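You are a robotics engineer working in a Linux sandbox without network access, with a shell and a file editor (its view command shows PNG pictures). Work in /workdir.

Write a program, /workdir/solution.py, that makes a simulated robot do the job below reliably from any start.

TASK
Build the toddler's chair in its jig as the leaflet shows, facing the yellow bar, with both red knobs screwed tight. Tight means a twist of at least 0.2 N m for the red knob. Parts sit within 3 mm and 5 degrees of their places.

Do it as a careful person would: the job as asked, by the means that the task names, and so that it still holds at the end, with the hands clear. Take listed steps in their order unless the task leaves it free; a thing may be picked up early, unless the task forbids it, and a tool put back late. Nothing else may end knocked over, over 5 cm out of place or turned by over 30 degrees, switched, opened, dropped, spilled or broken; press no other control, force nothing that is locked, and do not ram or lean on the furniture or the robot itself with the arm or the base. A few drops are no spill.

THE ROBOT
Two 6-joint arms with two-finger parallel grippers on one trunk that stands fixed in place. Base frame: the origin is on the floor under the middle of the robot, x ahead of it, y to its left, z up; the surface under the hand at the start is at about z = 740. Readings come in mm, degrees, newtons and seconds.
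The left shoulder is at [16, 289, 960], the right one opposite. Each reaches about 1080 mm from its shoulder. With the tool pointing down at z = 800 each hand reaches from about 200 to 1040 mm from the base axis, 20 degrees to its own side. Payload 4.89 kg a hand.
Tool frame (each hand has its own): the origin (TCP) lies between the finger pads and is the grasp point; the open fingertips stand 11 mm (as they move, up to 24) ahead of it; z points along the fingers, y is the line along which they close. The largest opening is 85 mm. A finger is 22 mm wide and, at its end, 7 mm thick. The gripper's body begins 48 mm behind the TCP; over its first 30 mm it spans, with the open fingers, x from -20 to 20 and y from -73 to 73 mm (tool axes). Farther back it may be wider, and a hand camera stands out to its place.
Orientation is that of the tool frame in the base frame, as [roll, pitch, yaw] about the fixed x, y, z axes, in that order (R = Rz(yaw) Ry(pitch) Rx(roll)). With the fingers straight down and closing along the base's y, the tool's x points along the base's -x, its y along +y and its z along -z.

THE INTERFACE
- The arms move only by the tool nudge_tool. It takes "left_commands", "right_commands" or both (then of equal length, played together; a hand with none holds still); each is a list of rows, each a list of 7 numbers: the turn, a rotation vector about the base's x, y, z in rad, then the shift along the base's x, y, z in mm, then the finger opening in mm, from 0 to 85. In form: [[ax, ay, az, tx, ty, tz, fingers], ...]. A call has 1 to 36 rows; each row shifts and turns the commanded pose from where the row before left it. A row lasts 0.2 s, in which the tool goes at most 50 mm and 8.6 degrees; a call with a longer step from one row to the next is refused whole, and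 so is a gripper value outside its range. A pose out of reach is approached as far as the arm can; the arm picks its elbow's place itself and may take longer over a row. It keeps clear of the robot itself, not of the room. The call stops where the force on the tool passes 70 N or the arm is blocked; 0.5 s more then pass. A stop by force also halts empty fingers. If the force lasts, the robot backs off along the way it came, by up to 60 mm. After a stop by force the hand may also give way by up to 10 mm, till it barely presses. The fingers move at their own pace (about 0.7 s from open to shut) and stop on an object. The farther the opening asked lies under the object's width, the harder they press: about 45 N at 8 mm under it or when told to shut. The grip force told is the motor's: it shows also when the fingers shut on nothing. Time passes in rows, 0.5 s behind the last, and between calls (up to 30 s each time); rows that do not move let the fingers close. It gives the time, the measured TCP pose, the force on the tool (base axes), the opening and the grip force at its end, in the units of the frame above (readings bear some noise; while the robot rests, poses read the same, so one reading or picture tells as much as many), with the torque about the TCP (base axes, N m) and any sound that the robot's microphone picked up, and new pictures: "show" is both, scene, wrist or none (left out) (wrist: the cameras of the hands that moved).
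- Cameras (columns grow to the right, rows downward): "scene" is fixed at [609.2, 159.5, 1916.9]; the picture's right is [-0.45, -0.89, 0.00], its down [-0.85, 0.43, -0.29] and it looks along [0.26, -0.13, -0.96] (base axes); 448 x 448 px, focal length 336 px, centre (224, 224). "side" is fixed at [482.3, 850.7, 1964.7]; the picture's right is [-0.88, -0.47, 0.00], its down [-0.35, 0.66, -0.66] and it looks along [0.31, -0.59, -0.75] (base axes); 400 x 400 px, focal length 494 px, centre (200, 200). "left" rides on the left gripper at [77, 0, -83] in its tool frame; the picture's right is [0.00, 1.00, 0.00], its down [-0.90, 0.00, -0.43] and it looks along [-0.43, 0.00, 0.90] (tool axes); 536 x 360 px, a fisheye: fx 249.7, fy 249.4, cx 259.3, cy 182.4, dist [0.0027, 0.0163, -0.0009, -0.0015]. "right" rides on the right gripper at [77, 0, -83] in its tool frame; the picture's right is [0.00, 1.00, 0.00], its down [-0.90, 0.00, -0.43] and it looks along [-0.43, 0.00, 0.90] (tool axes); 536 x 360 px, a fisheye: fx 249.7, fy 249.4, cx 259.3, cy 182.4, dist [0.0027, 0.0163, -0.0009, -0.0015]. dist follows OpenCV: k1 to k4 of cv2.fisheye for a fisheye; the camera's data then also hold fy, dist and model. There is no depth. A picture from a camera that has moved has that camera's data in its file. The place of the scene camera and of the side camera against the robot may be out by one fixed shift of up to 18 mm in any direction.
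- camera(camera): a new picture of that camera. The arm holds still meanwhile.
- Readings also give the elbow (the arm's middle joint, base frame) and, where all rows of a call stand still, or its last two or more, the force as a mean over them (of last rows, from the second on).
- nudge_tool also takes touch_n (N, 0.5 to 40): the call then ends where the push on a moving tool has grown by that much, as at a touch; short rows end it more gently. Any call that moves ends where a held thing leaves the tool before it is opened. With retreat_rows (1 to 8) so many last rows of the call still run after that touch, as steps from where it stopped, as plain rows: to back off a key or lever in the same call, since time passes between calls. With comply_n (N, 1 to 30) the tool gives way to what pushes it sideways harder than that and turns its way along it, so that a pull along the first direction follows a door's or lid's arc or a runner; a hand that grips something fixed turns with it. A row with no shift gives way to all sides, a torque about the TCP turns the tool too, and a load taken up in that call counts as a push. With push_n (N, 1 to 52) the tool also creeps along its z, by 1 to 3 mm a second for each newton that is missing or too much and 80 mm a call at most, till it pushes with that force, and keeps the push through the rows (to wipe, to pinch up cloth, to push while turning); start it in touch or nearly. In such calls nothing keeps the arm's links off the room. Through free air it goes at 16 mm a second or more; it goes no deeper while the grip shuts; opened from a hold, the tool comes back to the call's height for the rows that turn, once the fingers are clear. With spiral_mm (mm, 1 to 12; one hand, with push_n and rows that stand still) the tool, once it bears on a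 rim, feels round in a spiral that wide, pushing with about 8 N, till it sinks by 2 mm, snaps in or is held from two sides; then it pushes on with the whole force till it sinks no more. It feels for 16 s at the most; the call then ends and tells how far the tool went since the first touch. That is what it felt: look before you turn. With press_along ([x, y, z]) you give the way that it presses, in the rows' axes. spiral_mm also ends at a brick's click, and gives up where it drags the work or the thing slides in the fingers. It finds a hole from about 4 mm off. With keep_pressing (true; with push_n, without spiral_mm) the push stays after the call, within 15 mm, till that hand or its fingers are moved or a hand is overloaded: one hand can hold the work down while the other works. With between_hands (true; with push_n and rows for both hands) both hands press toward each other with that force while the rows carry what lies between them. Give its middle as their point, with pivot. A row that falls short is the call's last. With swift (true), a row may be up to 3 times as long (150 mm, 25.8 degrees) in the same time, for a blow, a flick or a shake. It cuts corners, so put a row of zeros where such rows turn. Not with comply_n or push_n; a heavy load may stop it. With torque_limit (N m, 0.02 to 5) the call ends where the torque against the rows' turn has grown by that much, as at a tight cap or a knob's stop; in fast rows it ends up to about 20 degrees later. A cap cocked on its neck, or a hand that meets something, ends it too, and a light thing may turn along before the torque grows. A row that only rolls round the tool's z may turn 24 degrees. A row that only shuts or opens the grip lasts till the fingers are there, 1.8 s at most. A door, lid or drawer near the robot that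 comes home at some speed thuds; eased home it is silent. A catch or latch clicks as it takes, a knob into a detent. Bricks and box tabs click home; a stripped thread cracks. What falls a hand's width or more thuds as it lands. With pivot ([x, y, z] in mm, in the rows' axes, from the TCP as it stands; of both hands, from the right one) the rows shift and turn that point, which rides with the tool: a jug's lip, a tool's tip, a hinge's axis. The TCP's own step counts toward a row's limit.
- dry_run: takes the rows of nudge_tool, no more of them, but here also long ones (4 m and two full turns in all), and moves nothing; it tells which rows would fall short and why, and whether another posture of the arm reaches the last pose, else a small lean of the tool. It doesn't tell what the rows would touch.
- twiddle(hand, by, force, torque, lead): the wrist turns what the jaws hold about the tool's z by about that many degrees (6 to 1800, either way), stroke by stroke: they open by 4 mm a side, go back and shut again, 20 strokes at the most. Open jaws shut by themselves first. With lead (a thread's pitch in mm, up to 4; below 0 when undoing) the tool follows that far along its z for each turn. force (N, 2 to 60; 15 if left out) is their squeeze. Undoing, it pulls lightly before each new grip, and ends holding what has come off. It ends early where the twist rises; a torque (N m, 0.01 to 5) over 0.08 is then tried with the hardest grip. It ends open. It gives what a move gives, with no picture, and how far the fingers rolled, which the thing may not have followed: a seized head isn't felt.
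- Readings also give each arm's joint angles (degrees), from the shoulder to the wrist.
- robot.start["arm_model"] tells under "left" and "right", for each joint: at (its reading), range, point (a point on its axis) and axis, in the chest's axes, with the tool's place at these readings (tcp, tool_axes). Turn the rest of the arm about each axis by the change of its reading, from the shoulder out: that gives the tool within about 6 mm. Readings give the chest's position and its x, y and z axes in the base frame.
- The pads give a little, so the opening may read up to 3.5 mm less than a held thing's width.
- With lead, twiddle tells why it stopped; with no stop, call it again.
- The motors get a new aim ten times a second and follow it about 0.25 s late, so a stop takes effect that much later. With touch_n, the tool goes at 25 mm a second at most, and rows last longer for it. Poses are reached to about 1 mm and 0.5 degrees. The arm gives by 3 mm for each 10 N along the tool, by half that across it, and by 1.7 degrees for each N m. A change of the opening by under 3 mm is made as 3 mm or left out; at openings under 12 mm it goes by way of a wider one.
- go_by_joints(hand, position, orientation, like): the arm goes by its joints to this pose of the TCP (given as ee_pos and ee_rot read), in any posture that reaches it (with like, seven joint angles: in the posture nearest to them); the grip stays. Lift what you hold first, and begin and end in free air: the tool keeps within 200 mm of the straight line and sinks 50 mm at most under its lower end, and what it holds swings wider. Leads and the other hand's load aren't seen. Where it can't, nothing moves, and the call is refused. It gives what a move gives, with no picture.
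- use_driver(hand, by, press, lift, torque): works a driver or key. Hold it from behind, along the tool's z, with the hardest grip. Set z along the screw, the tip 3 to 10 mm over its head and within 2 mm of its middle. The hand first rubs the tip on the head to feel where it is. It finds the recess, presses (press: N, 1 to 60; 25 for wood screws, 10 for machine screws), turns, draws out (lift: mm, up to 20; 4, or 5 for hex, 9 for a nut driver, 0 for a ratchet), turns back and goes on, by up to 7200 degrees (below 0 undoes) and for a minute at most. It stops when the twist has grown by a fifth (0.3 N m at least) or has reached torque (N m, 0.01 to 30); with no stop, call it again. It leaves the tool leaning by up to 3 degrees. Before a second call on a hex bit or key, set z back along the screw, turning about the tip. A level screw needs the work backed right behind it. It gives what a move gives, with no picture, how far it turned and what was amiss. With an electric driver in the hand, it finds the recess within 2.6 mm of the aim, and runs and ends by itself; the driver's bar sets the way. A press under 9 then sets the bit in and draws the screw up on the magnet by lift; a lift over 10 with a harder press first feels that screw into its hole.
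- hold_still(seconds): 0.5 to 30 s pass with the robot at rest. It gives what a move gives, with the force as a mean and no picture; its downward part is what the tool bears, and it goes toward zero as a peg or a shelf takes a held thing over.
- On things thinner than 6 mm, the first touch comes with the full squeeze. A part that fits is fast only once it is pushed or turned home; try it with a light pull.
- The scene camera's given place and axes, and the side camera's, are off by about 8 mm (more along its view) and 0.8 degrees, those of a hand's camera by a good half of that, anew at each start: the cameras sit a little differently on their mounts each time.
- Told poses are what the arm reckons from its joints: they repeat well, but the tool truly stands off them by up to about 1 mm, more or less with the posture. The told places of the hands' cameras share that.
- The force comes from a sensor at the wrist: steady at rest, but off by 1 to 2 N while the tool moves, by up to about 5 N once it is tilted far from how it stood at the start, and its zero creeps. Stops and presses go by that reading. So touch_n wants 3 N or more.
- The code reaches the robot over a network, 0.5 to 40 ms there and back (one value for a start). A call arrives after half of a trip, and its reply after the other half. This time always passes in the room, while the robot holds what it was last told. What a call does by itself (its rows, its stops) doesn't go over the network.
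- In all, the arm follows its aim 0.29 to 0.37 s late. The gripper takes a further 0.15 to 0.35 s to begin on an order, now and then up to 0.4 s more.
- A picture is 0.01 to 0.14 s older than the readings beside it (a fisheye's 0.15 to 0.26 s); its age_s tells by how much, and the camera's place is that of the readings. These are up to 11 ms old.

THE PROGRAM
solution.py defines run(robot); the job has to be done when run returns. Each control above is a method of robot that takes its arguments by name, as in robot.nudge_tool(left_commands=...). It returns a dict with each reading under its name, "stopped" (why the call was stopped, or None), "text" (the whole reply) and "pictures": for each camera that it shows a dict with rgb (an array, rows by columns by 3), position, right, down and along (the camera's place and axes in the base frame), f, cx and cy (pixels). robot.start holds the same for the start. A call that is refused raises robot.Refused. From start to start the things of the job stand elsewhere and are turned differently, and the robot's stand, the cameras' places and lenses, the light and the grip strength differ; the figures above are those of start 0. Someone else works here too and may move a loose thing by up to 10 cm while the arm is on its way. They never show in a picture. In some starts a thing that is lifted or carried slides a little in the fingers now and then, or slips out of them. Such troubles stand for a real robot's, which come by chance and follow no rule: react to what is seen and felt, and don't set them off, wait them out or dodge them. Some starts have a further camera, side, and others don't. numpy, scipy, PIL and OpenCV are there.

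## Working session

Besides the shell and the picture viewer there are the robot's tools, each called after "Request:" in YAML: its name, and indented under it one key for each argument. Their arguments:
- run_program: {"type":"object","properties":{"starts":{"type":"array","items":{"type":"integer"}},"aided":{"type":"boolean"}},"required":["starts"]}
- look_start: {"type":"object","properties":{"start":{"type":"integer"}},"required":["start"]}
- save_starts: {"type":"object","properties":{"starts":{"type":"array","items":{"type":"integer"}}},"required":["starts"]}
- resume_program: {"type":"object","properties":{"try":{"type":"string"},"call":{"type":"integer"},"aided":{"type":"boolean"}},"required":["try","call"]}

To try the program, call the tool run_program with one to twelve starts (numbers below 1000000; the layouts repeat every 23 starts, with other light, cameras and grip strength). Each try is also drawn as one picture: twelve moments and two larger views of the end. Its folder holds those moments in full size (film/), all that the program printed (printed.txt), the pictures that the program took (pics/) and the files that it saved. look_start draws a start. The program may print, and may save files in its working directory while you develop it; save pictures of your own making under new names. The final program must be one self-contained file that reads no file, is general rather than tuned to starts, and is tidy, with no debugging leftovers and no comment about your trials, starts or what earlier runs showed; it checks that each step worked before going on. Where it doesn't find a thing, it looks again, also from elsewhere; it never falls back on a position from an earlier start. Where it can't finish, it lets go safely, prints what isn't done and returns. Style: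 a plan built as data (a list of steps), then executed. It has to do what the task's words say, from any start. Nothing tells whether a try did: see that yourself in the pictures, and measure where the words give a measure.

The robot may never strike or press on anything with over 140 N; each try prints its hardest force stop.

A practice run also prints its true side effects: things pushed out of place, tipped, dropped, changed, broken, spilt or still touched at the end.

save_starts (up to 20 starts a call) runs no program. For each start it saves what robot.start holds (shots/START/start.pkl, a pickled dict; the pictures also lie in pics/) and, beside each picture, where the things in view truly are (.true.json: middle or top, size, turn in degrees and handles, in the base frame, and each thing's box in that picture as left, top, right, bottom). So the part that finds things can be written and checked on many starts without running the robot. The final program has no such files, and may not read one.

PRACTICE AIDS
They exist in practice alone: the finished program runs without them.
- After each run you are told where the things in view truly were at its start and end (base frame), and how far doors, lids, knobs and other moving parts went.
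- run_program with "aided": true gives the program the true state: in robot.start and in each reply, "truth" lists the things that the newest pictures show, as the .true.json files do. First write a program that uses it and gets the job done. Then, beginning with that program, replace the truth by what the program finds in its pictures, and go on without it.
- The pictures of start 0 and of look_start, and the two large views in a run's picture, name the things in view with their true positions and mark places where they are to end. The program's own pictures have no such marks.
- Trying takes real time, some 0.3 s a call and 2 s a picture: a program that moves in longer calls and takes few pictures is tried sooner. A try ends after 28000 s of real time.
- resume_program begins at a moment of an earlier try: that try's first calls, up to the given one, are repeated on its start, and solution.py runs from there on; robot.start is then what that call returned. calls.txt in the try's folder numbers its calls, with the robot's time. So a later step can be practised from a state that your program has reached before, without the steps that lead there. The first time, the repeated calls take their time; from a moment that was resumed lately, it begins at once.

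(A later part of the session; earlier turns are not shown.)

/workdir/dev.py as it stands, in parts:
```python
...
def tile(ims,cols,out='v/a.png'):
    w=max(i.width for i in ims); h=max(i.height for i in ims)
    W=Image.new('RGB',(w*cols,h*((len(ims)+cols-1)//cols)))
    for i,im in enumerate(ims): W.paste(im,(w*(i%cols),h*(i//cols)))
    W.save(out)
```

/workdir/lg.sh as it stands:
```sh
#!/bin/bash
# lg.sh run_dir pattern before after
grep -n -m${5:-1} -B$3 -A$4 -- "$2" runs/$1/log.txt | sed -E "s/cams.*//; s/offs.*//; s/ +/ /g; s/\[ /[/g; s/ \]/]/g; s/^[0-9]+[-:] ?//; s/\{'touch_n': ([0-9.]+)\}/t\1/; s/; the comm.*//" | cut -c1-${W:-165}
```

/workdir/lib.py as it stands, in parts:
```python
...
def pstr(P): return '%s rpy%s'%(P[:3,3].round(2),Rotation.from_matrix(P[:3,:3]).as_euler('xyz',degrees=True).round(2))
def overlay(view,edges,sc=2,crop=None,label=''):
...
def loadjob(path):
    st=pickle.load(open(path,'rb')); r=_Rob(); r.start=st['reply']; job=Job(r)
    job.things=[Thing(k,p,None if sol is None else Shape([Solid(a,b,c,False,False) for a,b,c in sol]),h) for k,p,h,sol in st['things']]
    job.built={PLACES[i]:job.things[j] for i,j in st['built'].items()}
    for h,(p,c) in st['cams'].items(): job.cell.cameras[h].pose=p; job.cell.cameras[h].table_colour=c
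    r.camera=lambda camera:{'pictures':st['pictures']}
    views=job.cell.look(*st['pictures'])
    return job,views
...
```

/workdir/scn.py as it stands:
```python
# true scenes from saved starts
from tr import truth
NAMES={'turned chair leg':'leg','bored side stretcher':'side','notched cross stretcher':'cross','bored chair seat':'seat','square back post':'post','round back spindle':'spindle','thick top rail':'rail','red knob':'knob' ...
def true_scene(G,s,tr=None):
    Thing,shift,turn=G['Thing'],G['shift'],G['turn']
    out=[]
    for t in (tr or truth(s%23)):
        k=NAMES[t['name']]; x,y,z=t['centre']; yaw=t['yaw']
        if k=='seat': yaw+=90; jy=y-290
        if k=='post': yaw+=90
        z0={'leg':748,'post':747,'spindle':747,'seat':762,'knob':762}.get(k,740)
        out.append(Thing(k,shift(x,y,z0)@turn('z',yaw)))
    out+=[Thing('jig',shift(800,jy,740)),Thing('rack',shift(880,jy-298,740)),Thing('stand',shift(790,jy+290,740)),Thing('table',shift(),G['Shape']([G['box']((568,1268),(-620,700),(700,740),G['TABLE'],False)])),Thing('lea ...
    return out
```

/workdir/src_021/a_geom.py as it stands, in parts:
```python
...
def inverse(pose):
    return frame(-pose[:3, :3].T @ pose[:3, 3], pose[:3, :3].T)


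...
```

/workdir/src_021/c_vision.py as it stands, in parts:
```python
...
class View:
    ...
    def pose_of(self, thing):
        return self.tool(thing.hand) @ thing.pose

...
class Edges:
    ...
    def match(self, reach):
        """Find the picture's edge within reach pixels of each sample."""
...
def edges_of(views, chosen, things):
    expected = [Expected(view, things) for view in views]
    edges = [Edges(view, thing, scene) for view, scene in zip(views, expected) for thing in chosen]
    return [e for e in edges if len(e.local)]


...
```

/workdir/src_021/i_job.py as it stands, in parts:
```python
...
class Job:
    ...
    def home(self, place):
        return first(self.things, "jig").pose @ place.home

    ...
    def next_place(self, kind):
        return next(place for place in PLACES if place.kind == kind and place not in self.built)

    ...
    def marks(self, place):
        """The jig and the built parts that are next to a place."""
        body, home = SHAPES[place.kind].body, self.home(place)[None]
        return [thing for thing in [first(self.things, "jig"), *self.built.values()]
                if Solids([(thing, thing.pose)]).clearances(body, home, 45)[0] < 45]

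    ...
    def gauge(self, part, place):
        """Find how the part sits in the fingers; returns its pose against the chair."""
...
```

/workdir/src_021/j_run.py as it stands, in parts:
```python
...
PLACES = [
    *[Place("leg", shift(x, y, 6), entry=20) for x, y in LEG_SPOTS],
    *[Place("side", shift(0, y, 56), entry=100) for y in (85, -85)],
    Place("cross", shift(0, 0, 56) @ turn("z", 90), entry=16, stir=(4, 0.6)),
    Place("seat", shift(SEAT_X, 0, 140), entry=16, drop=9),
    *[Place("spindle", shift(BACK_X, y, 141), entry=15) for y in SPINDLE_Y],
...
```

Request:
run_program:
  starts: [4,5,7,8,9,11,13,15,17,18,19,20]
  aided: true

```text
start 4: the program ran to its end; ended at 757 s after 333 calls; force stops 0; side effects: chair stick3 is still touched; picture: runs/021_start4/film.png
truly, at the start (base frame, mm): turned chair leg middle [844.0, -118.0, 823.0], turned -90.0 degrees; turned chair leg middle [844.0, -184.0, 823.0], turned -90.0 degrees; turned chair leg middle [844.0, -250.0, 823.0], turned -90.0 degrees; turned chair leg middle [844.0, -316.0, 823.0], turned -90.0 degrees; bored side stretcher middle [646.0, 61.0, 748.0], turned 93.0 degrees; bored side stretcher middle [696.0, -213.0, 748.0], turned -61.0 degrees; notched cross stretcher middle [1031.0, 398.0, 748.0], turned 98.0 degrees; bored chair seat middle [790.0, 340.0, 770.0], turned -90.0 degrees; square back post middle [916.0, -118.0, 852.0], turned -90.0 degrees; square back post middle [916.0, -184.0, 852.0], turned -90.0 degrees; round back spindle middle [916.0, -255.0, 837.0], turned -90.0 degrees; round back spindle middle [916.0, -317.0, 837.0], turned -90.0 degrees; round back spindle middle [916.0, -379.0, 837.0], turned -90.0 degrees; thick top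 rail middle [1046.0, 18.0, 757.0], turned 173.0 degrees; red knob middle [865.0, -364.0, 774.0], turned -91.0 degrees; red knob middle [807.0, -390.0, 774.0], turned -79.0 degrees
truly, at the end (base frame, mm): turned chair leg middle [870.0, 135.0, 821.0], turned -90.0 degrees; turned chair leg middle [870.0, -35.0, 821.0], turned -89.0 degrees; turned chair leg middle [730.0, -35.0, 821.0], turned -90.0 degrees; turned chair leg middle [730.0, 135.0, 821.0], turned -90.0 degrees; bored side stretcher middle [800.0, -35.0, 804.0], turned 180.0 degrees; bored side stretcher middle [800.0, 135.0, 804.0], turned 0.0 degrees; notched cross stretcher middle [800.0, 50.0, 804.0], turned 90.0 degrees; bored chair seat middle [810.0, 50.0, 888.0], turned -90.0 degrees; square back post middle [916.0, -118.0, 852.0], turned -90.0 degrees; square back post middle [916.0, -184.0, 852.0], turned -90.0 degrees; round back spindle middle [916.0, -255.0, 837.0], turned -90.0 degrees; round back spindle middle [916.0, -317.0, 837.0], turned -90.0 degrees; round back spindle middle [901.0, 98.0, 999.0], turned -90.0 degrees; thick top rail middle [995.0, 103.0, 757.0], turned 120.0 degrees; red knob middle [865.0, -364.0, 774.0], turned -91.0 degrees; red knob middle [807.0, -390.0, 774.0], turned -79.0 degrees
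fit a cross: the cross does not stay over its place
fit a spindle: the spindle does not stay over its place
clear the hands: there is no place to put the spindle down
clear the hands: there is no place to put the spindle down
clear the hands: there is no place to put the spindle down
clear the hands: there is no place to put the spindle down
clear the hands: there is no place to put the spindle down
clear the hands: there is no place to put the spindle down
Not done: fitting a spindle, fitting a spindle, fitting a spindle, fitting a post, fitting a post, fitting a rail, fitting a knob, fitting a knob, tightening a knob, tightening a knob

start 5: the program ran to its end; ended at 1649 s after 777 calls; force stops 0; side effects: none; picture: runs/021_start5/film.png
truly, at the start (base frame, mm): turned chair leg middle [844.0, -118.0, 823.0], turned -90.0 degrees; turned chair leg middle [844.0, -184.0, 823.0], turned -90.0 degrees; turned chair leg middle [844.0, -250.0, 823.0], turned -90.0 degrees; turned chair leg middle [844.0, -316.0, 823.0], turned -90.0 degrees; bored side stretcher middle [647.0, -404.0, 748.0], turned 92.0 degrees; bored side stretcher middle [713.0, -165.0, 748.0], turned -140.0 degrees; notched cross stretcher middle [981.0, 384.0, 748.0], turned -107.0 degrees; bored chair seat middle [790.0, 340.0, 770.0], turned -90.0 degrees; square back post middle [916.0, -118.0, 852.0], turned -90.0 degrees; square back post middle [916.0, -184.0, 852.0], turned -90.0 degrees; round back spindle middle [916.0, -255.0, 837.0], turned -90.0 degrees; round back spindle middle [916.0, -317.0, 837.0], turned -90.0 degrees; round back spindle middle [916.0, -379.0, 837.0], turned -90.0 degrees; thick top rail middle [919.0, 180.0, 757.0], turned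 171.0 degrees; red knob middle [827.0, -386.0, 774.0], turned -94.0 degrees; red knob middle [874.0, -365.0, 774.0], turned -93.0 degrees
truly, at the end (base frame, mm): turned chair leg middle [870.0, 135.0, 821.0], turned -90.0 degrees; turned chair leg middle [870.0, -35.0, 821.0], turned -92.0 degrees; turned chair leg middle [730.0, -35.0, 821.0], turned -91.0 degrees; turned chair leg middle [730.0, 135.0, 821.0], turned -88.0 degrees; bored side stretcher middle [800.0, -35.0, 804.0], turned -180.0 degrees; bored side stretcher middle [800.0, 135.0, 804.0], turned -180.0 degrees; notched cross stretcher middle [800.0, 50.0, 804.0], turned -90.0 degrees; bored chair seat middle [810.0, 50.0, 888.0], turned -90.0 degrees; square back post middle [901.0, -46.0, 986.0], turned -2.0 degrees; square back post middle [901.0, 146.0, 986.0], turned -92.0 degrees; round back spindle middle [901.0, 2.0, 971.0], turned -74.0 degrees; round back spindle middle [901.0, 50.0, 971.0], turned -75.0 degrees; round back spindle middle [901.0, 98.0, 971.0], turned -88.0 degrees; thick top rail middle [901.0, 50.0, 1063.0], turned 90.0 degrees; red knob middle [901.0, 146.0, 1092.0], turned -103.0 degrees; red knob middle [901.0, -46.0, 1092.0], turned -119.0 degrees
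fit a post: the post does not stay over its place
solution.py:1823: UserWarning: Gimbal lock detected. Setting third angle to zero since it is not possible to uniquely determine all angles.
  if after: after(self, r, *a, **k)
solution.py:1821: UserWarning: Gimbal lock detected. Setting third angle to zero since it is not possible to uniquely determine all angles.
  if before: before(self, *a, **k)
The chair is built.

start 7: the program ran to its end; ended at 1501 s after 711 calls; force stops 0; side effects: none; picture: runs/021_start7/film.png
truly, at the start (base frame, mm): turned chair leg middle [844.0, -118.0, 823.0], turned -90.0 degrees; turned chair leg middle [844.0, -184.0, 823.0], turned -90.0 degrees; turned chair leg middle [844.0, -250.0, 823.0], turned -90.0 degrees; turned chair leg middle [844.0, -316.0, 823.0], turned -90.0 degrees; bored side stretcher middle [667.0, -120.0, 748.0], turned 114.0 degrees; bored side stretcher middle [682.0, -481.0, 748.0], turned 147.0 degrees; notched cross stretcher middle [1024.0, 404.0, 748.0], turned 103.0 degrees; bored chair seat middle [790.0, 340.0, 770.0], turned -90.0 degrees; square back post middle [916.0, -118.0, 852.0], turned -90.0 degrees; square back post middle [916.0, -184.0, 852.0], turned -90.0 degrees; round back spindle middle [916.0, -255.0, 837.0], turned -90.0 degrees; round back spindle middle [916.0, -317.0, 837.0], turned -90.0 degrees; round back spindle middle [916.0, -379.0, 837.0], turned -90.0 degrees; thick top rail middle [935.0, 312.0, 757.0], turned -91.0 degrees; red knob middle [844.0, -382.0, 774.0], turned -90.0 degrees; red knob middle [798.0, -390.0, 774.0], turned -94.0 degrees
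truly, at the end (base frame, mm): turned chair leg middle [870.0, 135.0, 821.0], turned -90.0 degrees; turned chair leg middle [870.0, -35.0, 821.0], turned -91.0 degrees; turned chair leg middle [730.0, -35.0, 821.0], turned -90.0 degrees; turned chair leg middle [730.0, 135.0, 821.0], turned -89.0 degrees; bored side stretcher middle [800.0, 135.0, 804.0], turned 180.0 degrees; bored side stretcher middle [800.0, -35.0, 804.0], turned 180.0 degrees; notched cross stretcher middle [800.0, 50.0, 804.0], turned 90.0 degrees; bored chair seat middle [810.0, 50.0, 888.0], turned -90.0 degrees; square back post middle [901.0, 146.0, 986.0], turned -92.0 degrees; square back post middle [901.0, -46.0, 986.0], turned -92.0 degrees; round back spindle middle [901.0, 2.0, 971.0], turned -75.0 degrees; round back spindle middle [901.0, 50.0, 971.0], turned -75.0 degrees; round back spindle middle [901.0, 98.0, 971.0], turned -90.0 degrees; thick top rail middle [901.0, 50.0, 1063.0], turned -90.0 degrees; red knob middle [901.0, -46.0, 1092.0], turned -118.0 degrees; red knob middle [901.0, 146.0, 1092.0], turned -103.0 degrees
The chair is built.

start 8: the program ran to its end; ended at 1787 s after 844 calls; force stops 0; side effects: none; picture: runs/021_start8/film.png
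truly, at the start (base frame, mm): turned chair leg middle [844.0, -118.0, 823.0], turned -90.0 degrees; turned chair leg middle [844.0, -184.0, 823.0], turned -90.0 degrees; turned chair leg middle [844.0, -250.0, 823.0], turned -90.0 degrees; turned chair leg middle [844.0, -316.0, 823.0], turned -90.0 degrees; bored side stretcher middle [685.0, -321.0, 748.0], turned -95.0 degrees; bored side stretcher middle [689.0, -139.0, 748.0], turned -43.0 degrees; notched cross stretcher middle [1001.0, 429.0, 748.0], turned -109.0 degrees; bored chair seat middle [790.0, 340.0, 770.0], turned -90.0 degrees; square back post middle [916.0, -118.0, 852.0], turned -90.0 degrees; square back post middle [916.0, -184.0, 852.0], turned -90.0 degrees; round back spindle middle [916.0, -255.0, 837.0], turned -90.0 degrees; round back spindle middle [916.0, -317.0, 837.0], turned -90.0 degrees; round back spindle middle [916.0, -379.0, 837.0], turned -90.0 degrees; thick top rail middle [1061.0, 66.0, 757.0], turned 146.0 degrees; red knob middle [844.0, -382.0, 774.0], turned -90.0 degrees; red knob middle [798.0, -392.0, 774.0], turned -85.0 degrees
truly, at the end (base frame, mm): turned chair leg middle [870.0, 135.0, 821.0], turned -99.0 degrees; turned chair leg middle [870.0, -35.0, 821.0], turned -85.0 degrees; turned chair leg middle [730.0, -35.0, 821.0], turned -94.0 degrees; turned chair leg middle [730.0, 135.0, 821.0], turned -93.0 degrees; bored side stretcher middle [800.0, -35.0, 804.0], turned -180.0 degrees; bored side stretcher middle [800.0, 135.0, 804.0], turned 0.0 degrees; notched cross stretcher middle [800.0, 50.0, 804.0], turned -90.0 degrees; bored chair seat middle [810.0, 50.0, 888.0], turned -90.0 degrees; square back post middle [901.0, 146.0, 986.0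], turned -92.0 degrees; square back post middle [901.0, -46.0, 986.0], turned -92.0 degrees; round back spindle middle [901.0, 2.0, 971.0], turned -75.0 degrees; round back spindle middle [901.0, 50.0, 971.0], turned -76.0 degrees; round back spindle middle [901.0, 98.0, 971.0], turned -90.0 degrees; thick top rail middle [901.0, 50.0, 1063.0], turned 90.0 degrees; red knob middle [901.0, -46.0, 1092.0], turned -122.0 degrees; red knob middle [901.0, 146.0, 1092.0], turned -94.0 degrees
The chair is built.

start 9: the program ran to its end; ended at 1686 s after 748 calls; force stops 0; side effects: none; picture: runs/021_start9/film.png
truly, at the start (base frame, mm): turned chair leg middle [844.0, -168.0, 823.0], turned -90.0 degrees; turned chair leg middle [844.0, -234.0, 823.0], turned -90.0 degrees; turned chair leg middle [844.0, -300.0, 823.0], turned -90.0 degrees; turned chair leg middle [844.0, -366.0, 823.0], turned -90.0 degrees; bored side stretcher middle [703.0, -534.0, 748.0], turned 9.0 degrees; bored side stretcher middle [736.0, -275.0, 748.0], turned -102.0 degrees; notched cross stretcher middle [975.0, 58.0, 748.0], turned 70.0 degrees; bored chair seat middle [790.0, 290.0, 770.0], turned -90.0 degrees; square back post middle [916.0, -168.0, 852.0], turned -90.0 degrees; square back post middle [916.0, -234.0, 852.0], turned -90.0 degrees; round back spindle middle [916.0, -305.0, 837.0], turned -90.0 degrees; round back spindle middle [916.0, -367.0, 837.0], turned -90.0 degrees; round back spindle middle [916.0, -429.0, 837.0], turned -90.0 degrees; thick top rail middle [966.0, 307.0, 757.0], turned -85.0 degrees; red knob middle [843.0, -433.0, 774.0], turned -95.0 degrees; red knob middle [784.0, -432.0, 774.0], turned -90.0 degrees
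truly, at the end (base frame, mm): turned chair leg middle [870.0, 85.0, 821.0], turned -95.0 degrees; turned chair leg middle [730.0, -85.0, 821.0], turned -94.0 degrees; turned chair leg middle [730.0, 85.0, 821.0], turned -90.0 degrees; turned chair leg middle [870.0, -85.0, 821.0], turned -92.0 degrees; bored side stretcher middle [800.0, 85.0, 804.0], turned 0.0 degrees; bored side stretcher middle [800.0, -85.0, 804.0], turned -180.0 degrees; notched cross stretcher middle [800.0, 0.0, 804.0], turned 90.0 degrees; bored chair seat middle [810.0, 0.0, 888.0], turned -90.0 degrees; square back post middle [901.0, -96.0, 986.0], turned -92.0 degrees; square back post middle [901.0, 96.0, 986.0], turned -92.0 degrees; round back spindle middle [901.0, -48.0, 971.0], turned -73.0 degrees; round back spindle middle [901.0, 0.0, 971.0], turned -75.0 degrees; round back spindle middle [901.0, 48.0, 971.0], turned -90.0 degrees; thick top rail middle [901.0, 0.0, 1063.0], turned -90.0 degrees; red knob middle [901.0, 96.0, 1092.0], turned -116.0 degrees; red knob middle [901.0, -96.0, 1092.0], turned -118.0 degrees
The chair is built.

start 11: the program ran to its end; ended at 3806 s after 1461 calls; force stops 3, the hardest at 101 N; side effects: none; picture: runs/021_start11/film.png
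truly, at the start (base frame, mm): turned chair leg middle [844.0, -168.0, 823.0], turned -90.0 degrees; turned chair leg middle [844.0, -234.0, 823.0], turned -90.0 degrees; turned chair leg middle [844.0, -300.0, 823.0], turned -90.0 degrees; turned chair leg middle [844.0, -366.0, 823.0], turned -90.0 degrees; bored side stretcher middle [703.0, -321.0, 748.0], turned 129.0 degrees; bored side stretcher middle [633.0, -85.0, 748.0], turned 101.0 degrees; notched cross stretcher middle [1046.0, -35.0, 748.0], turned -21.0 degrees; bored chair seat middle [790.0, 290.0, 770.0], turned -90.0 degrees; square back post middle [916.0, -168.0, 852.0], turned -90.0 degrees; square back post middle [916.0, -234.0, 852.0], turned -90.0 degrees; round back spindle middle [916.0, -305.0, 837.0], turned -90.0 degrees; round back spindle middle [916.0, -367.0, 837.0], turned -90.0 degrees; round back spindle middle [916.0, -429.0, 837.0], turned -90.0 degrees; thick top rail middle [961.0, 354.0, 757.0], turned -87.0 degrees; red knob middle [874.0, -444.0, 774.0], turned -92.0 degrees; red knob middle [784.0, -432.0, 774.0], turned -90.0 degrees
truly, at the end (base frame, mm): turned chair leg middle [870.0, 85.0, 821.0], turned -79.0 degrees; turned chair leg middle [730.0, -85.0, 821.0], turned -101.0 degrees; turned chair leg middle [730.0, 85.0, 821.0], turned -96.0 degrees; turned chair leg middle [870.0, -85.0, 821.0], turned -101.0 degrees; bored side stretcher middle [800.0, -85.0, 805.0], turned -180.0 degrees; bored side stretcher middle [800.0, 85.0, 804.0], turned 180.0 degrees; notched cross stretcher middle [792.0, 15.0, 819.0], turned -86.0 degrees; bored chair seat middle [810.0, 0.0, 888.0], turned -90.0 degrees; square back post middle [815.0, -173.0, 908.0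], turned -73.0 degrees; square back post middle [758.0, 10.0, 908.0], turned -73.0 degrees; round back spindle middle [769.0, -153.0, 829.0], turned 119.0 degrees; round back spindle middle [804.0, 1.0, 905.0], turned -75.0 degrees; round back spindle middle [901.0, 48.0, 971.0], turned -79.0 degrees; thick top rail middle [714.0, -104.0, 908.0], turned -73.0 degrees; red knob middle [714.0, -204.0, 908.0], turned -73.0 degrees; red knob middle [657.0, -21.0, 908.0], turned -73.0 degrees
fit a spindle: the arm fell short
check the chair: the chair has come apart
fit a leg: stopped in row 13 (left hand): the force on the tool passed its limit at 101 N (the readings are from after the stop); the commanded pose is now the measured one
clear the hands: stopped in row 7 (left hand): the force on the tool passed its limit at 91 N (the readings are from after the stop); the commanded pose is now the measured one
clear the hands: stopped in row 8 (left hand): the force on the tool passed its limit at 88 N (the readings are from after the stop); the commanded pose is now the measured one
clear the hands: the part slipped out of the fingers
fit a leg: no leg can be had
fit a leg: no leg can be had
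fit a leg: no leg can be had
fit a leg: the part slipped out of the fingers
fit a leg: no leg can be had
fit a leg: no leg can be had
fit a leg: no leg can be had
fit a leg: no leg can be had
fit a leg: no leg can be had
Not done: fitting a leg, fitting a leg, fitting a leg, fitting a leg, fitting a side, fitting a cross, fitting a spindle, fitting a spindle, fitting a post, fitting a post, fitting a rail, fitting a knob, fitting a knob

start 13: the program ran to its end; ended at 1692 s after 627 calls; force stops 0; side effects: none; picture: runs/021_start13/film.png
truly, at the start (base frame, mm): turned chair leg middle [844.0, -118.0, 823.0], turned -90.0 degrees; turned chair leg middle [844.0, -184.0, 823.0], turned -90.0 degrees; turned chair leg middle [844.0, -250.0, 823.0], turned -90.0 degrees; turned chair leg middle [844.0, -316.0, 823.0], turned -90.0 degrees; bored side stretcher middle [628.0, -139.0, 748.0], turned -67.0 degrees; bored side stretcher middle [696.0, -306.0, 748.0], turned -160.0 degrees; notched cross stretcher middle [1006.0, 451.0, 748.0], turned -109.0 degrees; bored chair seat middle [790.0, 340.0, 770.0], turned -90.0 degrees; square back post middle [916.0, -118.0, 852.0], turned -90.0 degrees; square back post middle [916.0, -184.0, 852.0], turned -90.0 degrees; round back spindle middle [916.0, -255.0, 837.0], turned -90.0 degrees; round back spindle middle [916.0, -317.0, 837.0], turned -90.0 degrees; round back spindle middle [916.0, -379.0, 837.0], turned -90.0 degrees; thick top rail middle [1010.0, 38.0, 757.0], turned -113.0 degrees; red knob middle [853.0, -369.0, 774.0], turned -107.0 degrees; red knob middle [784.0, -382.0, 774.0], turned -90.0 degrees
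truly, at the end (base frame, mm): turned chair leg middle [870.0, 135.0, 821.0], turned -90.0 degrees; turned chair leg middle [870.0, -35.0, 821.0], turned -91.0 degrees; turned chair leg middle [730.0, -35.0, 821.0], turned -90.0 degrees; turned chair leg middle [730.0, 135.0, 821.0], turned -90.0 degrees; bored side stretcher middle [800.0, 135.0, 804.0], turned 0.0 degrees; bored side stretcher middle [800.0, -35.0, 804.0], turned -180.0 degrees; notched cross stretcher middle [799.0, 50.0, 804.0], turned -90.0 degrees; bored chair seat middle [809.0, 50.0, 888.0], turned -90.0 degrees; square back post middle [627.0, -146.0, 751.0], turned -179.0 degrees; square back post middle [737.0, -165.0, 751.0], turned 158.0 degrees; round back spindle middle [836.0, -116.0, 793.0], turned -146.0 degrees; round back spindle middle [900.0, 50.0, 971.0], turned -75.0 degrees; round back spindle middle [901.0, 98.0, 971.0], turned -89.0 degrees; thick top rail middle [1010.0, 38.0, 757.0], turned -113.0 degrees; red knob middle [853.0, -369.0, 774.0], turned -107.0 degrees; red knob middle [784.0, -382.0, 774.0], turned -90.0 degrees
fit a spindle: the part slipped out of the fingers
solution.py:1821: UserWarning: Gimbal lock detected. Setting third angle to zero since it is not possible to uniquely determine all angles.
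  if before: before(self, *a, **k)
fit a leg: the part slipped out of the fingers
solution.py:1823: UserWarning: Gimbal lock detected. Setting third angle to zero since it is not possible to uniquely determine all angles.
  if after: after(self, r, *a, **k)
fit a leg: the part slipped out of the fingers
fit a leg: no leg can be had
fit a leg: no leg can be had
fit a leg: no leg can be had
fit a leg: no leg can be had
Not done: fitting a leg, fitting a leg, fitting a spindle, fitting a post, fitting a post, fitting a rail, fitting a knob, fitting a knob, tightening a knob, tightening a knob

start 15: the program ran to its end; ended at 2597 s after 1137 calls; force stops 0; side effects: none; picture: runs/021_start15/film.png
truly, at the start (base frame, mm): turned chair leg middle [844.0, -168.0, 823.0], turned -90.0 degrees; turned chair leg middle [844.0, -234.0, 823.0], turned -90.0 degrees; turned chair leg middle [844.0, -300.0, 823.0], turned -90.0 degrees; turned chair leg middle [844.0, -366.0, 823.0], turned -90.0 degrees; bored side stretcher middle [690.0, -416.0, 748.0], turned -76.0 degrees; bored side stretcher middle [629.0, -192.0, 748.0], turned -93.0 degrees; notched cross stretcher middle [958.0, 321.0, 748.0], turned -43.0 degrees; bored chair seat middle [790.0, 290.0, 770.0], turned -90.0 degrees; square back post middle [916.0, -168.0, 852.0], turned -90.0 degrees; square back post middle [916.0, -234.0, 852.0], turned -90.0 degrees; round back spindle middle [916.0, -305.0, 837.0], turned -90.0 degrees; round back spindle middle [916.0, -367.0, 837.0], turned -90.0 degrees; round back spindle middle [916.0, -429.0, 837.0], turned -90.0 degrees; thick top rail middle [1058.0, -73.0, 757.0], turned -109.0 degrees; red knob middle [853.0, -413.0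, 774.0], turned -113.0 degrees; red knob middle [797.0, -420.0, 774.0], turned -90.0 degrees
truly, at the end (base frame, mm): turned chair leg middle [870.0, 85.0, 821.0], turned -89.0 degrees; turned chair leg middle [730.0, -85.0, 821.0], turned -91.0 degrees; turned chair leg middle [730.0, 85.0, 821.0], turned -88.0 degrees; turned chair leg middle [870.0, -85.0, 821.0], turned -91.0 degrees; bored side stretcher middle [800.0, -85.0, 804.0], turned 0.0 degrees; bored side stretcher middle [800.0, 85.0, 804.0], turned 180.0 degrees; notched cross stretcher middle [800.0, 0.0, 804.0], turned -90.0 degrees; bored chair seat middle [810.0, 0.0, 888.0], turned -90.0 degrees; square back post middle [901.0, 96.0, 986.0], turned 178.0 degrees; square back post middle [901.0, -96.0, 986.0], turned -2.0 degrees; round back spindle middle [901.0, -48.0, 971.0], turned -117.0 degrees; round back spindle middle [901.0, 0.0, 971.0], turned -75.0 degrees; round back spindle middle [901.0, 48.0, 971.0], turned -88.0 degrees; thick top rail middle [901.0, 0.0, 1063.0], turned -90.0 degrees; red knob middle [901.0, 96.0, 1092.0], turned -140.0 degrees; red knob middle [901.0, -96.0, 1092.0], turned -113.0 degrees
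fit a seat: the seat is not where it was
fit a spindle: the arm fell short
fit a post: the post slipped out
clear the hands: the part slipped out of the fingers
check the chair: the chair has come apart
fit a leg: no leg can be had
fit a leg: no leg can be had
fit a leg: no leg can be had
fit a leg: no leg can be had
fit a leg: no leg can be had
check the chair: the chair has come apart
fit a leg: no leg can be had
The chair is built.

start 17: the program ran to its end; ended at 1385 s after 631 calls; force stops 0; side effects: none; picture: runs/021_start17/film.png
truly, at the start (base frame, mm): turned chair leg middle [844.0, -68.0, 823.0], turned -90.0 degrees; turned chair leg middle [844.0, -134.0, 823.0], turned -90.0 degrees; turned chair leg middle [844.0, -200.0, 823.0], turned -90.0 degrees; turned chair leg middle [844.0, -266.0, 823.0], turned -90.0 degrees; bored side stretcher middle [782.0, -427.0, 748.0], turned -170.0 degrees; bored side stretcher middle [738.0, -149.0, 748.0], turned -90.0 degrees; notched cross stretcher middle [954.0, 358.0, 748.0], turned 89.0 degrees; bored chair seat middle [790.0, 390.0, 770.0], turned -90.0 degrees; square back post middle [916.0, -68.0, 852.0], turned -90.0 degrees; square back post middle [916.0, -134.0, 852.0], turned -90.0 degrees; round back spindle middle [916.0, -205.0, 837.0], turned -90.0 degrees; round back spindle middle [916.0, -267.0, 837.0], turned -90.0 degrees; round back spindle middle [916.0, -329.0, 837.0], turned -90.0 degrees; thick top rail middle [1048.0, 95.0, 757.0], turned 161.0 degrees; red knob middle [875.0, -315.0, 774.0], turned -90.0 degrees; red knob middle [829.0, -334.0, 774.0], turned -103.0 degrees
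truly, at the end (base frame, mm): turned chair leg middle [870.0, 185.0, 821.0], turned -90.0 degrees; turned chair leg middle [870.0, 15.0, 821.0], turned -88.0 degrees; turned chair leg middle [730.0, 185.0, 821.0], turned -90.0 degrees; turned chair leg middle [730.0, 15.0, 821.0], turned -90.0 degrees; bored side stretcher middle [800.0, 15.0, 804.0], turned 180.0 degrees; bored side stretcher middle [800.0, 185.0, 804.0], turned 0.0 degrees; notched cross stretcher middle [800.0, 100.0, 804.0], turned 90.0 degrees; bored chair seat middle [810.0, 100.0, 888.0], turned -90.0 degrees; square back post middle [901.0, 196.0, 986.0], turned -89.0 degrees; square back post middle [900.0, 4.0, 986.0], turned -90.0 degrees; round back spindle middle [901.0, 52.0, 971.0], turned -75.0 degrees; round back spindle middle [900.0, 100.0, 971.0], turned -75.0 degrees; round back spindle middle [901.0, 148.0, 971.0], turned -91.0 degrees; thick top rail middle [901.0, 100.0, 1063.0], turned 90.0 degrees; red knob middle [901.0, 196.0, 1098.0], turned -90.0 degrees; red knob middle [734.0, -60.0, 754.0], turned 64.0 degrees
fit a side: the part slipped out of the fingers
fit a knob: the knob does not stay over its place
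clear the hands: the knob does not lie where it was put
fit a knob: no knob can be had
fit a knob: no knob can be had
fit a knob: no knob can be had
fit a knob: no knob can be had
fit a knob: no knob can be had
fit a knob: no knob can be had
Not done: fitting a knob, tightening a knob, tightening a knob

start 18: the program ran to its end; ended at 1487 s after 681 calls; force stops 0; side effects: none; picture: runs/021_start18/film.png
truly, at the start (base frame, mm): turned chair leg middle [844.0, -118.0, 823.0], turned -90.0 degrees; turned chair leg middle [844.0, -184.0, 823.0], turned -90.0 degrees; turned chair leg middle [844.0, -250.0, 823.0], turned -90.0 degrees; turned chair leg middle [844.0, -316.0, 823.0], turned -90.0 degrees; bored side stretcher middle [663.0, -171.0, 748.0], turned 94.0 degrees; bored side stretcher middle [718.0, -461.0, 748.0], turned -12.0 degrees; notched cross stretcher middle [961.0, 336.0, 748.0], turned -77.0 degrees; bored chair seat middle [790.0, 340.0, 770.0], turned -90.0 degrees; square back post middle [916.0, -118.0, 852.0], turned -90.0 degrees; square back post middle [916.0, -184.0, 852.0], turned -90.0 degrees; round back spindle middle [916.0, -255.0, 837.0], turned -90.0 degrees; round back spindle middle [916.0, -317.0, 837.0], turned -90.0 degrees; round back spindle middle [916.0, -379.0, 837.0], turned -90.0 degrees; thick top rail middle [983.0, 46.0, 757.0], turned 75.0 degrees; red knob middle [877.0, -385.0, 774.0], turned -92.0 degrees; red knob middle [803.0, -370.0, 774.0], turned -86.0 degrees
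truly, at the end (base frame, mm): turned chair leg middle [870.0, 135.0, 821.0], turned -92.0 degrees; turned chair leg middle [870.0, -35.0, 821.0], turned -94.0 degrees; turned chair leg middle [730.0, -35.0, 821.0], turned -93.0 degrees; turned chair leg middle [730.0, 135.0, 821.0], turned -91.0 degrees; bored side stretcher middle [800.0, 135.0, 804.0], turned -180.0 degrees; bored side stretcher middle [800.0, -35.0, 804.0], turned 0.0 degrees; notched cross stretcher middle [800.0, 50.0, 804.0], turned -90.0 degrees; bored chair seat middle [810.0, 50.0, 888.0], turned -90.0 degrees; square back post middle [901.0, 146.0, 986.0], turned -92.0 degrees; square back post middle [901.0, -46.0, 986.0], turned -92.0 degrees; round back spindle middle [901.0, 2.0, 971.0], turned -75.0 degrees; round back spindle middle [901.0, 50.0, 971.0], turned -75.0 degrees; round back spindle middle [901.0, 98.0, 971.0], turned -90.0 degrees; thick top rail middle [901.0, 50.0, 1063.0], turned 90.0 degrees; red knob middle [901.0, -46.0, 1092.0], turned -112.0 degrees; red knob middle [901.0, 146.0, 1092.0], turned -93.0 degrees
The chair is built.

start 19: the program ran to its end; ended at 2318 s after 848 calls; force stops 0; side effects: none; picture: runs/021_start19/film.png
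truly, at the start (base frame, mm): turned chair leg middle [844.0, -18.0, 823.0], turned -90.0 degrees; turned chair leg middle [844.0, -84.0, 823.0], turned -90.0 degrees; turned chair leg middle [844.0, -150.0, 823.0], turned -90.0 degrees; turned chair leg middle [844.0, -216.0, 823.0], turned -90.0 degrees; bored side stretcher middle [776.0, -378.0, 748.0], turned -2.0 degrees; bored side stretcher middle [667.0, -92.0, 748.0], turned -66.0 degrees; notched cross stretcher middle [952.0, 447.0, 748.0], turned 84.0 degrees; bored chair seat middle [790.0, 440.0, 770.0], turned -90.0 degrees; square back post middle [916.0, -18.0, 852.0], turned -90.0 degrees; square back post middle [916.0, -84.0, 852.0], turned -90.0 degrees; round back spindle middle [916.0, -155.0, 837.0], turned -90.0 degrees; round back spindle middle [916.0, -217.0, 837.0], turned -90.0 degrees; round back spindle middle [916.0, -279.0, 837.0], turned -90.0 degrees; thick top rail middle [1073.0, 147.0, 757.0], turned -69.0 degrees; red knob middle [866.0, -278.0, 774.0], turned -83.0 degrees; red knob middle [800.0, -282.0, 774.0], turned -101.0 degrees
truly, at the end (base frame, mm): turned chair leg middle [870.0, 235.0, 821.0], turned -90.0 degrees; turned chair leg middle [870.0, 65.0, 821.0], turned -91.0 degrees; turned chair leg middle [730.0, 235.0, 821.0], turned -90.0 degrees; turned chair leg middle [730.0, 65.0, 821.0], turned -90.0 degrees; bored side stretcher middle [800.0, 65.0, 804.0], turned 0.0 degrees; bored side stretcher middle [800.0, 235.0, 804.0], turned 0.0 degrees; notched cross stretcher middle [800.0, 150.0, 804.0], turned 90.0 degrees; bored chair seat middle [810.0, 150.0, 888.0], turned -90.0 degrees; square back post middle [865.0, -108.0, 775.0], turned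 -12.0 degrees; square back post middle [1023.0, 264.0, 751.0], turned 159.0 degrees; round back spindle middle [901.0, 102.0, 971.0], turned -75.0 degrees; round back spindle middle [901.0, 150.0, 971.0], turned -76.0 degrees; round back spindle middle [918.0, 451.0, 749.0], turned 180.0 degrees; thick top rail middle [647.0, 397.0, 757.0], turned -90.0 degrees; red knob middle [685.0, -23.0, 752.0], turned -77.0 degrees; red knob middle [627.0, 117.0, 752.0], turned -101.0 degrees
fit a seat: the arm fell short
fit a rail: the rail does not go in
fit a leg: no leg can be had
fit a leg: no leg can be had
fit a leg: no leg can be had
fit a leg: the part slipped out of the fingers
solution.py:1821: UserWarning: Gimbal lock detected. Setting third angle to zero since it is not possible to uniquely determine all angles.
  if before: before(self, *a, **k)
fit a leg: the post is not where it was
fit a leg: no leg can be had
Not done: fitting a leg, fitting a leg, fitting a spindle, fitting a post, fitting a post, fitting a rail, fitting a knob, fitting a knob, tightening a knob, tightening a knob

start 20: the program ran to its end; ended at 2203 s after 960 calls; force stops 0; side effects: none; picture: runs/021_start20/film.png
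truly, at the start (base frame, mm): turned chair leg middle [844.0, -118.0, 823.0], turned -90.0 degrees; turned chair leg middle [844.0, -184.0, 823.0], turned -90.0 degrees; turned chair leg middle [844.0, -250.0, 823.0], turned -90.0 degrees; turned chair leg middle [844.0, -316.0, 823.0], turned -90.0 degrees; bored side stretcher middle [674.0, -219.0, 748.0], turned -65.0 degrees; bored side stretcher middle [648.0, 78.0, 748.0], turned 67.0 degrees; notched cross stretcher middle [1039.0, 349.0, 748.0], turned -90.0 degrees; bored chair seat middle [790.0, 340.0, 770.0], turned -90.0 degrees; square back post middle [916.0, -118.0, 852.0], turned -90.0 degrees; square back post middle [916.0, -184.0, 852.0], turned -90.0 degrees; round back spindle middle [916.0, -255.0, 837.0], turned -90.0 degrees; round back spindle middle [916.0, -317.0, 837.0], turned -90.0 degrees; round back spindle middle [916.0, -379.0, 837.0], turned -90.0 degrees; thick top rail middle [963.0, 353.0, 757.0], turned -97.0 degrees; red knob middle [869.0, -386.0, 774.0], turned -81.0 degrees; red knob middle [805.0, -390.0, 774.0], turned -64.0 degrees
truly, at the end (base frame, mm): turned chair leg middle [870.0, 135.0, 821.0], turned -92.0 degrees; turned chair leg middle [870.0, -35.0, 821.0], turned -97.0 degrees; turned chair leg middle [730.0, -35.0, 821.0], turned -92.0 degrees; turned chair leg middle [730.0, 135.0, 821.0], turned -91.0 degrees; bored side stretcher middle [800.0, 135.0, 804.0], turned 0.0 degrees; bored side stretcher middle [800.0, -35.0, 804.0], turned 0.0 degrees; notched cross stretcher middle [800.0, 50.0, 804.0], turned -90.0 degrees; bored chair seat middle [810.0, 50.0, 888.0], turned -90.0 degrees; square back post middle [901.0, 146.0, 986.0], turned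 -92.0 degrees; square back post middle [901.0, -46.0, 986.0], turned -92.0 degrees; round back spindle middle [901.0, 2.0, 971.0], turned -75.0 degrees; round back spindle middle [901.0, 50.0, 971.0], turned -75.0 degrees; round back spindle middle [901.0, 98.0, 971.0], turned -88.0 degrees; thick top rail middle [901.0, 50.0, 1063.0], turned 90.0 degrees; red knob middle [901.0, -46.0, 1092.0], turned -110.0 degrees; red knob middle [901.0, 146.0, 1092.0], turned -66.0 degrees
fit a rail: the part slipped out of the fingers
fit a rail: the fingers met something on their way to the rail
check the chair: the chair has come apart
fit a leg: no leg can be had
fit a leg: no leg can be had
fit a leg: no leg can be had
fit a leg: no leg can be had
fit a leg: no leg can be had
fit a leg: no leg can be had
Not done: fitting a leg
```

```bash
cd /workdir; W=200 ./lg.sh 021_start4 MISHAP 17 0 2 | grep -v "^look"; echo; W=200 ./lg.sh 021_start5 MISHAP 13 0 1| grep -v "^look"; echo;  W=200 ./lg.sh 021_start17 "MISHAP the knob does not stay" 14 0 1| grep -v "^look"
```

```text
#198 462s l 7 [615.4 -304.1 818.8] rpy[179.9 14.8 89.5] dev [0.2 -0.6 0.1] [0.2 -0.1 0.19] F [0.1, 0.1, -1.9] T [-0.07, 0.02, 0.01] g 24.1 
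#199 468s l 26 [729.9 57. 1024.8] rpy[-179.9 14.7 90.1] dev [-0.2 -0.1 0.1] [0.3 0.1 0.14] F [-0.7, -0.4, -1.6] T [0.03, -0.1, 0.06] g 24.1 
#200 471s l 13 [800.8 57.3 854.9] rpy[179.8 15. 90.] dev [0.7 0.2 0.2] [-0. -0.19 0.12] F [-0.6, 0.3, -1.4] T [-0.08, -0.07, 0.05] g 24.1 
#201 478s r 27 [732.5 -66.2 888.] rpy[180. -60.2 60.3] dev [-0.2 -0.3 0.5] [0.17 -0.1 0.3] F [-1.6, -0.9, 0.9] T [0.0, -0.07, -0.05] g 85.3 
watching
gauge cross ['0.45/195', '0.45/188'] vs home [7. 0.6 23.] rpy[0.1 -7.3 -0.4] hold [10.2 -0.8 34.3] rpy[-179.7 22.5 0.4] 
#204 481s l 6 [801.6 55.5 861.5] rpy[179.8 22.5 89.9] dev [0.2 0.6 -0.3] [-0.18 0.01 -0.52] F [0.0, 0.3, -1.3] T [-0.09, 0.01, 0.05] g 24.1 
gauge cross ['0.56/198', '0.52/213'] vs home [7.4 -0.8 33.1] rpy[-0. 5.5 -0.] hold [14.9 -0.2 28.6] rpy[180. 17. -0.1] 
#207 484s l 5 [800.4 44.3 858.] rpy[179.9 17. 90.4] dev [-0.4 -0.8 0.] [0.02 0.07 0.45] F [-0.3, 0.7, -0.5] T [-0.11, -0.02, 0.04] g 24.1 
gauge cross ['0.59/206', '0.47/185'] vs home [18.3 0.4 28.5] rpy[-0.2 -4.3 1.3] hold [33.7 -0.2 24.5] rpy[179.5 21.3 -0.9] 
#210 487s l 5 [800.1 29.3 861.4] rpy[180. 21.2 89.] dev [-0.3 0.7 0.2] [0.1 -0.09 -0.18] F [-0.3, 0.3, -1.4] T [-0.09, -0.02, 0.05] g 24.1 
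gauge cross ['0.63/216', '0.63/211'] vs home [11.3 -0.1 32.] rpy[0.3 6.8 -1.1] hold [42.7 -0.6 19.3] rpy[-179.9 14.3 0.1] 
#213 489s l 6 [800.6 13.6 855.2] rpy[179.6 14.3 89.9] dev [0.2 -0.7 -0.1] [0.1 -0.06 -0.08] F [-0.6, 0.9, -1.2] T [-0.16, -0.07, 0.05] g 24.1 
MISHAP the cross does not stay over its place
--
#310 695s r 7 [852.1 -394.5 964.5] rpy[180. 50. -164.8] dev [-0.5 -0.4 -0.] [0. 0. 0.] F [0.3, 0.6, 0.3] T [0.01, 0.07, -0.04] g 17.3 
#311 702s r 31 [897.3 97.4 1065.3] rpy[180. 49.9 -165.3] dev [0.6 -0.1 -0.6] [-0.03 0.1 -0.23] F [-0.3, 0.8, 0.8] T [-0.01, 0.06, -0.08] g 17.3 
#312 703s r 5 [897.2 97.4 1025.9] rpy[180. 49.9 -165.3] dev [0.5 -0.1 0.] [-0.03 0.1 -0.23] F [-0.1, 0.9, 0.8] T [-0.02, 0.08, -0.06] g 17.3 
#313 710s l 27 [854. 180.7 927.6] rpy[-179.5 -60.2 -60.4] dev [0.1 0.2 0.2] [-0.05 -0.32 0.03] F [-1.3, -0.1, 0.0] T [0.06, -0.02, 0.2] g 85.3 
watching
gauge spindle ['0.87/211', '0.75/224'] vs home [-0.5 -0.6 31.3] rpy[-0. -0. -0.4] hold [85. 0.2 76.3] rpy[162.9 -47.6 -157.5] 
#316 712s r 3 [897.2 97.2 1023.9] rpy[180. 49.9 -165.3] dev [-0.4 -0.6 -0.] [-0.02 -0.03 -0.] F [0.4, 1.0, 0.6] T [-0.02, 0.11, -0.06] g 17.3 
gauge spindle ['0.90/207', '0.75/255'] vs home [-0.2 -0. 13.9] rpy[0.3 -0. -0.4] hold [96.4 0.5 86.3] rpy[163.2 -47.6 -157.4] 
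#319 715s r 4 [897.8 98.1 1039.8] rpy[180. 49.9 -165.3] dev [0.3 0.1 0.8] [0.34 -0.02 0.] F [0.1, 1.0, 0.1] T [0.0, 0.04, -0.11] g 17.3 
gauge spindle ['0.70/226', '0.63/257'] vs home [-0.1 0.6 39.1] rpy[0.2 0.3 -0.3] hold [89.5 0.4 80.] rpy[163. -47.9 -157.3] 
#322 717s r 3 [896.8 98.4 1028.7] rpy[-179.5 50.2 -164.3] dev [-0.5 0.5 -1.] [-0.06 -0.12 0.62] F [-0.2, 1.5, 0.8] T [-0.07, 0.09, -0.14] g 17.3 
gauge spindle ['0.87/213', '0.70/254'] vs home [0.3 0.3 33.9] rpy[-0.4 -0.4 0.3] hold [84.9 -0.3 76.6] rpy[162.8 -47.5 -157.5] 
#325 719s r 3 [897.8 96.8 1024.7] rpy[180. 49.9 -164.8] dev [0.4 -0.6 0.9] [-0.16 -0.07 -0.12] F [0.0, 1.2, 0.7] T [-0.06, 0.1, -0.11] g 17.3 
MISHAP the spindle does not stay over its place

watching
gauge post ['0.86/209', '0.84/222'] vs home [0.8 -0.4 20.9] rpy[-0.1 -0.4 -0.1] hold [117.2 0.5 105.5] rpy[179.9 -49.8 -179.9] 
#321 717s l 3 [895.7 146.2 1067.7] rpy[179.6 49.6 179.7] dev [0.1 0.2 -0.4] [0.34 0.2 -0.11] F [2.0, -0.2, 0.8] T [0.01, 0.32, 0.02] g 22.1 
gauge post ['0.87/231', '0.76/240'] vs home [-1. 0.8 36.2] rpy[0.3 0.5 -0.3] hold [111.9 0.2 100.7] rpy[179.7 -50. -179.6] 
#324 719s l 3 [895.3 146. 1061.4] rpy[-179.7 50.2 -179.8] dev [-0.1 -0.2 0.9] [-0.11 -0.07 -0.33] F [2.1, -0.2, 1.5] T [-0.01, 0.4, 0.02] g 22.1 
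gauge post ['0.89/210', '0.88/220'] vs home [1.1 -0.4 24.9] rpy[-0.1 -0.5 -0.3] hold [115.3 0.5 104.] rpy[179.7 -49.7 -179.6] 
#327 721s l 3 [895.8 146.4 1064.9] rpy[-179.6 49.6 -179.2] dev [0.4 0.4 -0.6] [-0.22 0.13 0.23] F [2.4, 0.1, 1.2] T [-0.04, 0.39, -0.02] g 22.1 
gauge post ['0.91/209', '0.81/234'] vs home [-0.6 -0.2 33.6] rpy[-0.1 0.4 0.1] hold [112. 0.4 100.9] rpy[179.7 -49.9 -179.5] 
#330 724s l 3 [894.7 146.2 1060.5] rpy[179.5 50.1 -179.8] dev [-0.6 -0. 0.2] [0.44 -0.07 0.24] F [2.7, 0.1, 1.7] T [-0.03, 0.47, 0.0] g 22.1 
MISHAP the post does not stay over its place

#441 967s l 25 [883.5 288.8 1123.8] rpy[179.8 -60.1 -79.9] dev [-0.1 0.1 0.4] [-0.12 0.08 -0.07] F [2.5, -0.5, 2.4] T [0.29, 0.22, -0.25] g 85.2 
watching
gauge knob ['0.62/88', '0.72/87'] vs home [-2.8 -3.1 22.6] rpy[-5.9 11.1 14.3] hold [16. -0.3 17.9] rpy[132.4 -52.1 -125.5] 
#444 970s r 8 [892.6 189.6 1128.1] rpy[-178.3 65.3 -133.8] dev [-0.1 0.1 0.2] [-0.38 0.07 0.48] F [-2.2, 3.8, -0.1] T [-0.36, -0.12, -0.43] g 26.8 
gauge knob ['0.66/85', '0.60/80'] vs home [-0.6 -1.1 20.6] rpy[-1.5 2.4 14.6] hold [16.1 -0.6 16.9] rpy[129.1 -53.5 -122.7] 
#447 972s r 4 [892.5 189.5 1126.6] rpy[-179.3 68.2 -134.8] dev [0. -0.4 -0.5] [0.27 0.19 -0.04] F [-2.3, 4.9, -0.1] T [-0.41, -0.12, -0.53] g 26.8 
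gauge knob ['0.67/76', '0.64/89'] vs home [-1.5 -2.3 21.2] rpy[-9.6 16.3 13.] hold [15.5 -1. 14.6] rpy[95.8 -59.8 -94.8] 
#450 976s r 11 [890. 188.3 1122.8] rpy[-171.5 87.3 -128.4] dev [0.4 0.3 0.7] [0.15 -0.19 0.05] F [-2.3, 5.5, -0.7] T [-0.15, -0.1, -0.61] g 26.4 
gauge knob ['0.68/78', '0.29/76'] vs home [1.7 2.5 19.8] rpy[9.9 -16.5 11.7] hold [16.1 -0.5 16.3] rpy[128.8 -53.6 -122.5] 
#453 980s r 12 [892.6 190. 1127.] rpy[-178.7 68. -137.1] dev [-0.3 -0.3 -0.1] [-0.17 0.09 -0.12] F [-2.2, 4.9, 0.1] T [-0.42, -0.11, -0.56] g 26.4 
MISHAP the knob does not stay over its place
```

```bash
cd /workdir && cat t/g1.py; cat > t/g3.py <<'E'
from lib import *
import sys
# overlay of gauge results with the truth
ims=[]
NAME={'leg':'leg','side':'side str','cross':'cross','seat':'seat','post':'post','spindle':'spindle','rail':'rail','knob':'knob'}
for f in sys.argv[1:]:
    job,views=loadjob('runs/'+f.split(':')[0]+'/look%04d.pkl'%int(f.split(':')[1]))
    part=next(t for t in job.things if t.hand); place=job.next_place(part.kind)
    place=min([p for p in PLACES if p.kind==part.kind and p not in job.built],key=lambda p:np.linalg.norm((job.home(p)-views[0].pose_of(part))[:2,3]))
    job.cell.look=lambda *h:views
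    try: P=job.gauge(part,place)
    except Mishap as m: print(m); P=views[0].pose_of(part)
    E=edges_of(views,[part]+job.marks(place),job.things)
    for e in E: e.match(2.5)
    print(f,pstr(inverse(job.home(place))@P))
    ims+=[overlay(v,E,1.35,None,f) for v in views]
tile(ims,2)
E
./py t/g3.py 021_start4:203 021_start4:318 021_start5:320
```

```text
from lib import *
import sys
ims=[]
for f in sys.argv[1:]:
    job,views=loadjob(f)
    part=next(t for t in job.things if t.hand); place=next(p for p in PLACES if p not in job.built)
    job.cell.look=lambda *h:views
    print(pstr(part.pose)); pose=job.gauge(part,place); print(pstr(part.pose),pstr(inverse(job.home(place))@pose))
    E=edges_of(views,job.marks(place)+[part],job.things)
    for e in E: e.match(2)
    print(support(E,part))
    ims+=[overlay(v,E,1.6,None,f[-8:-4]) for v in views]
tile(ims,2)
021_start4:203 [ 6.99  0.62 23.02] rpy[ 0.07 -7.32 -0.43]
021_start4:318 [-0.22 -0.03 13.89] rpy[ 0.34 -0.02 -0.38]
021_start5:320 [ 0.77 -0.41 20.91] rpy[-0.11 -0.4  -0.14]
```

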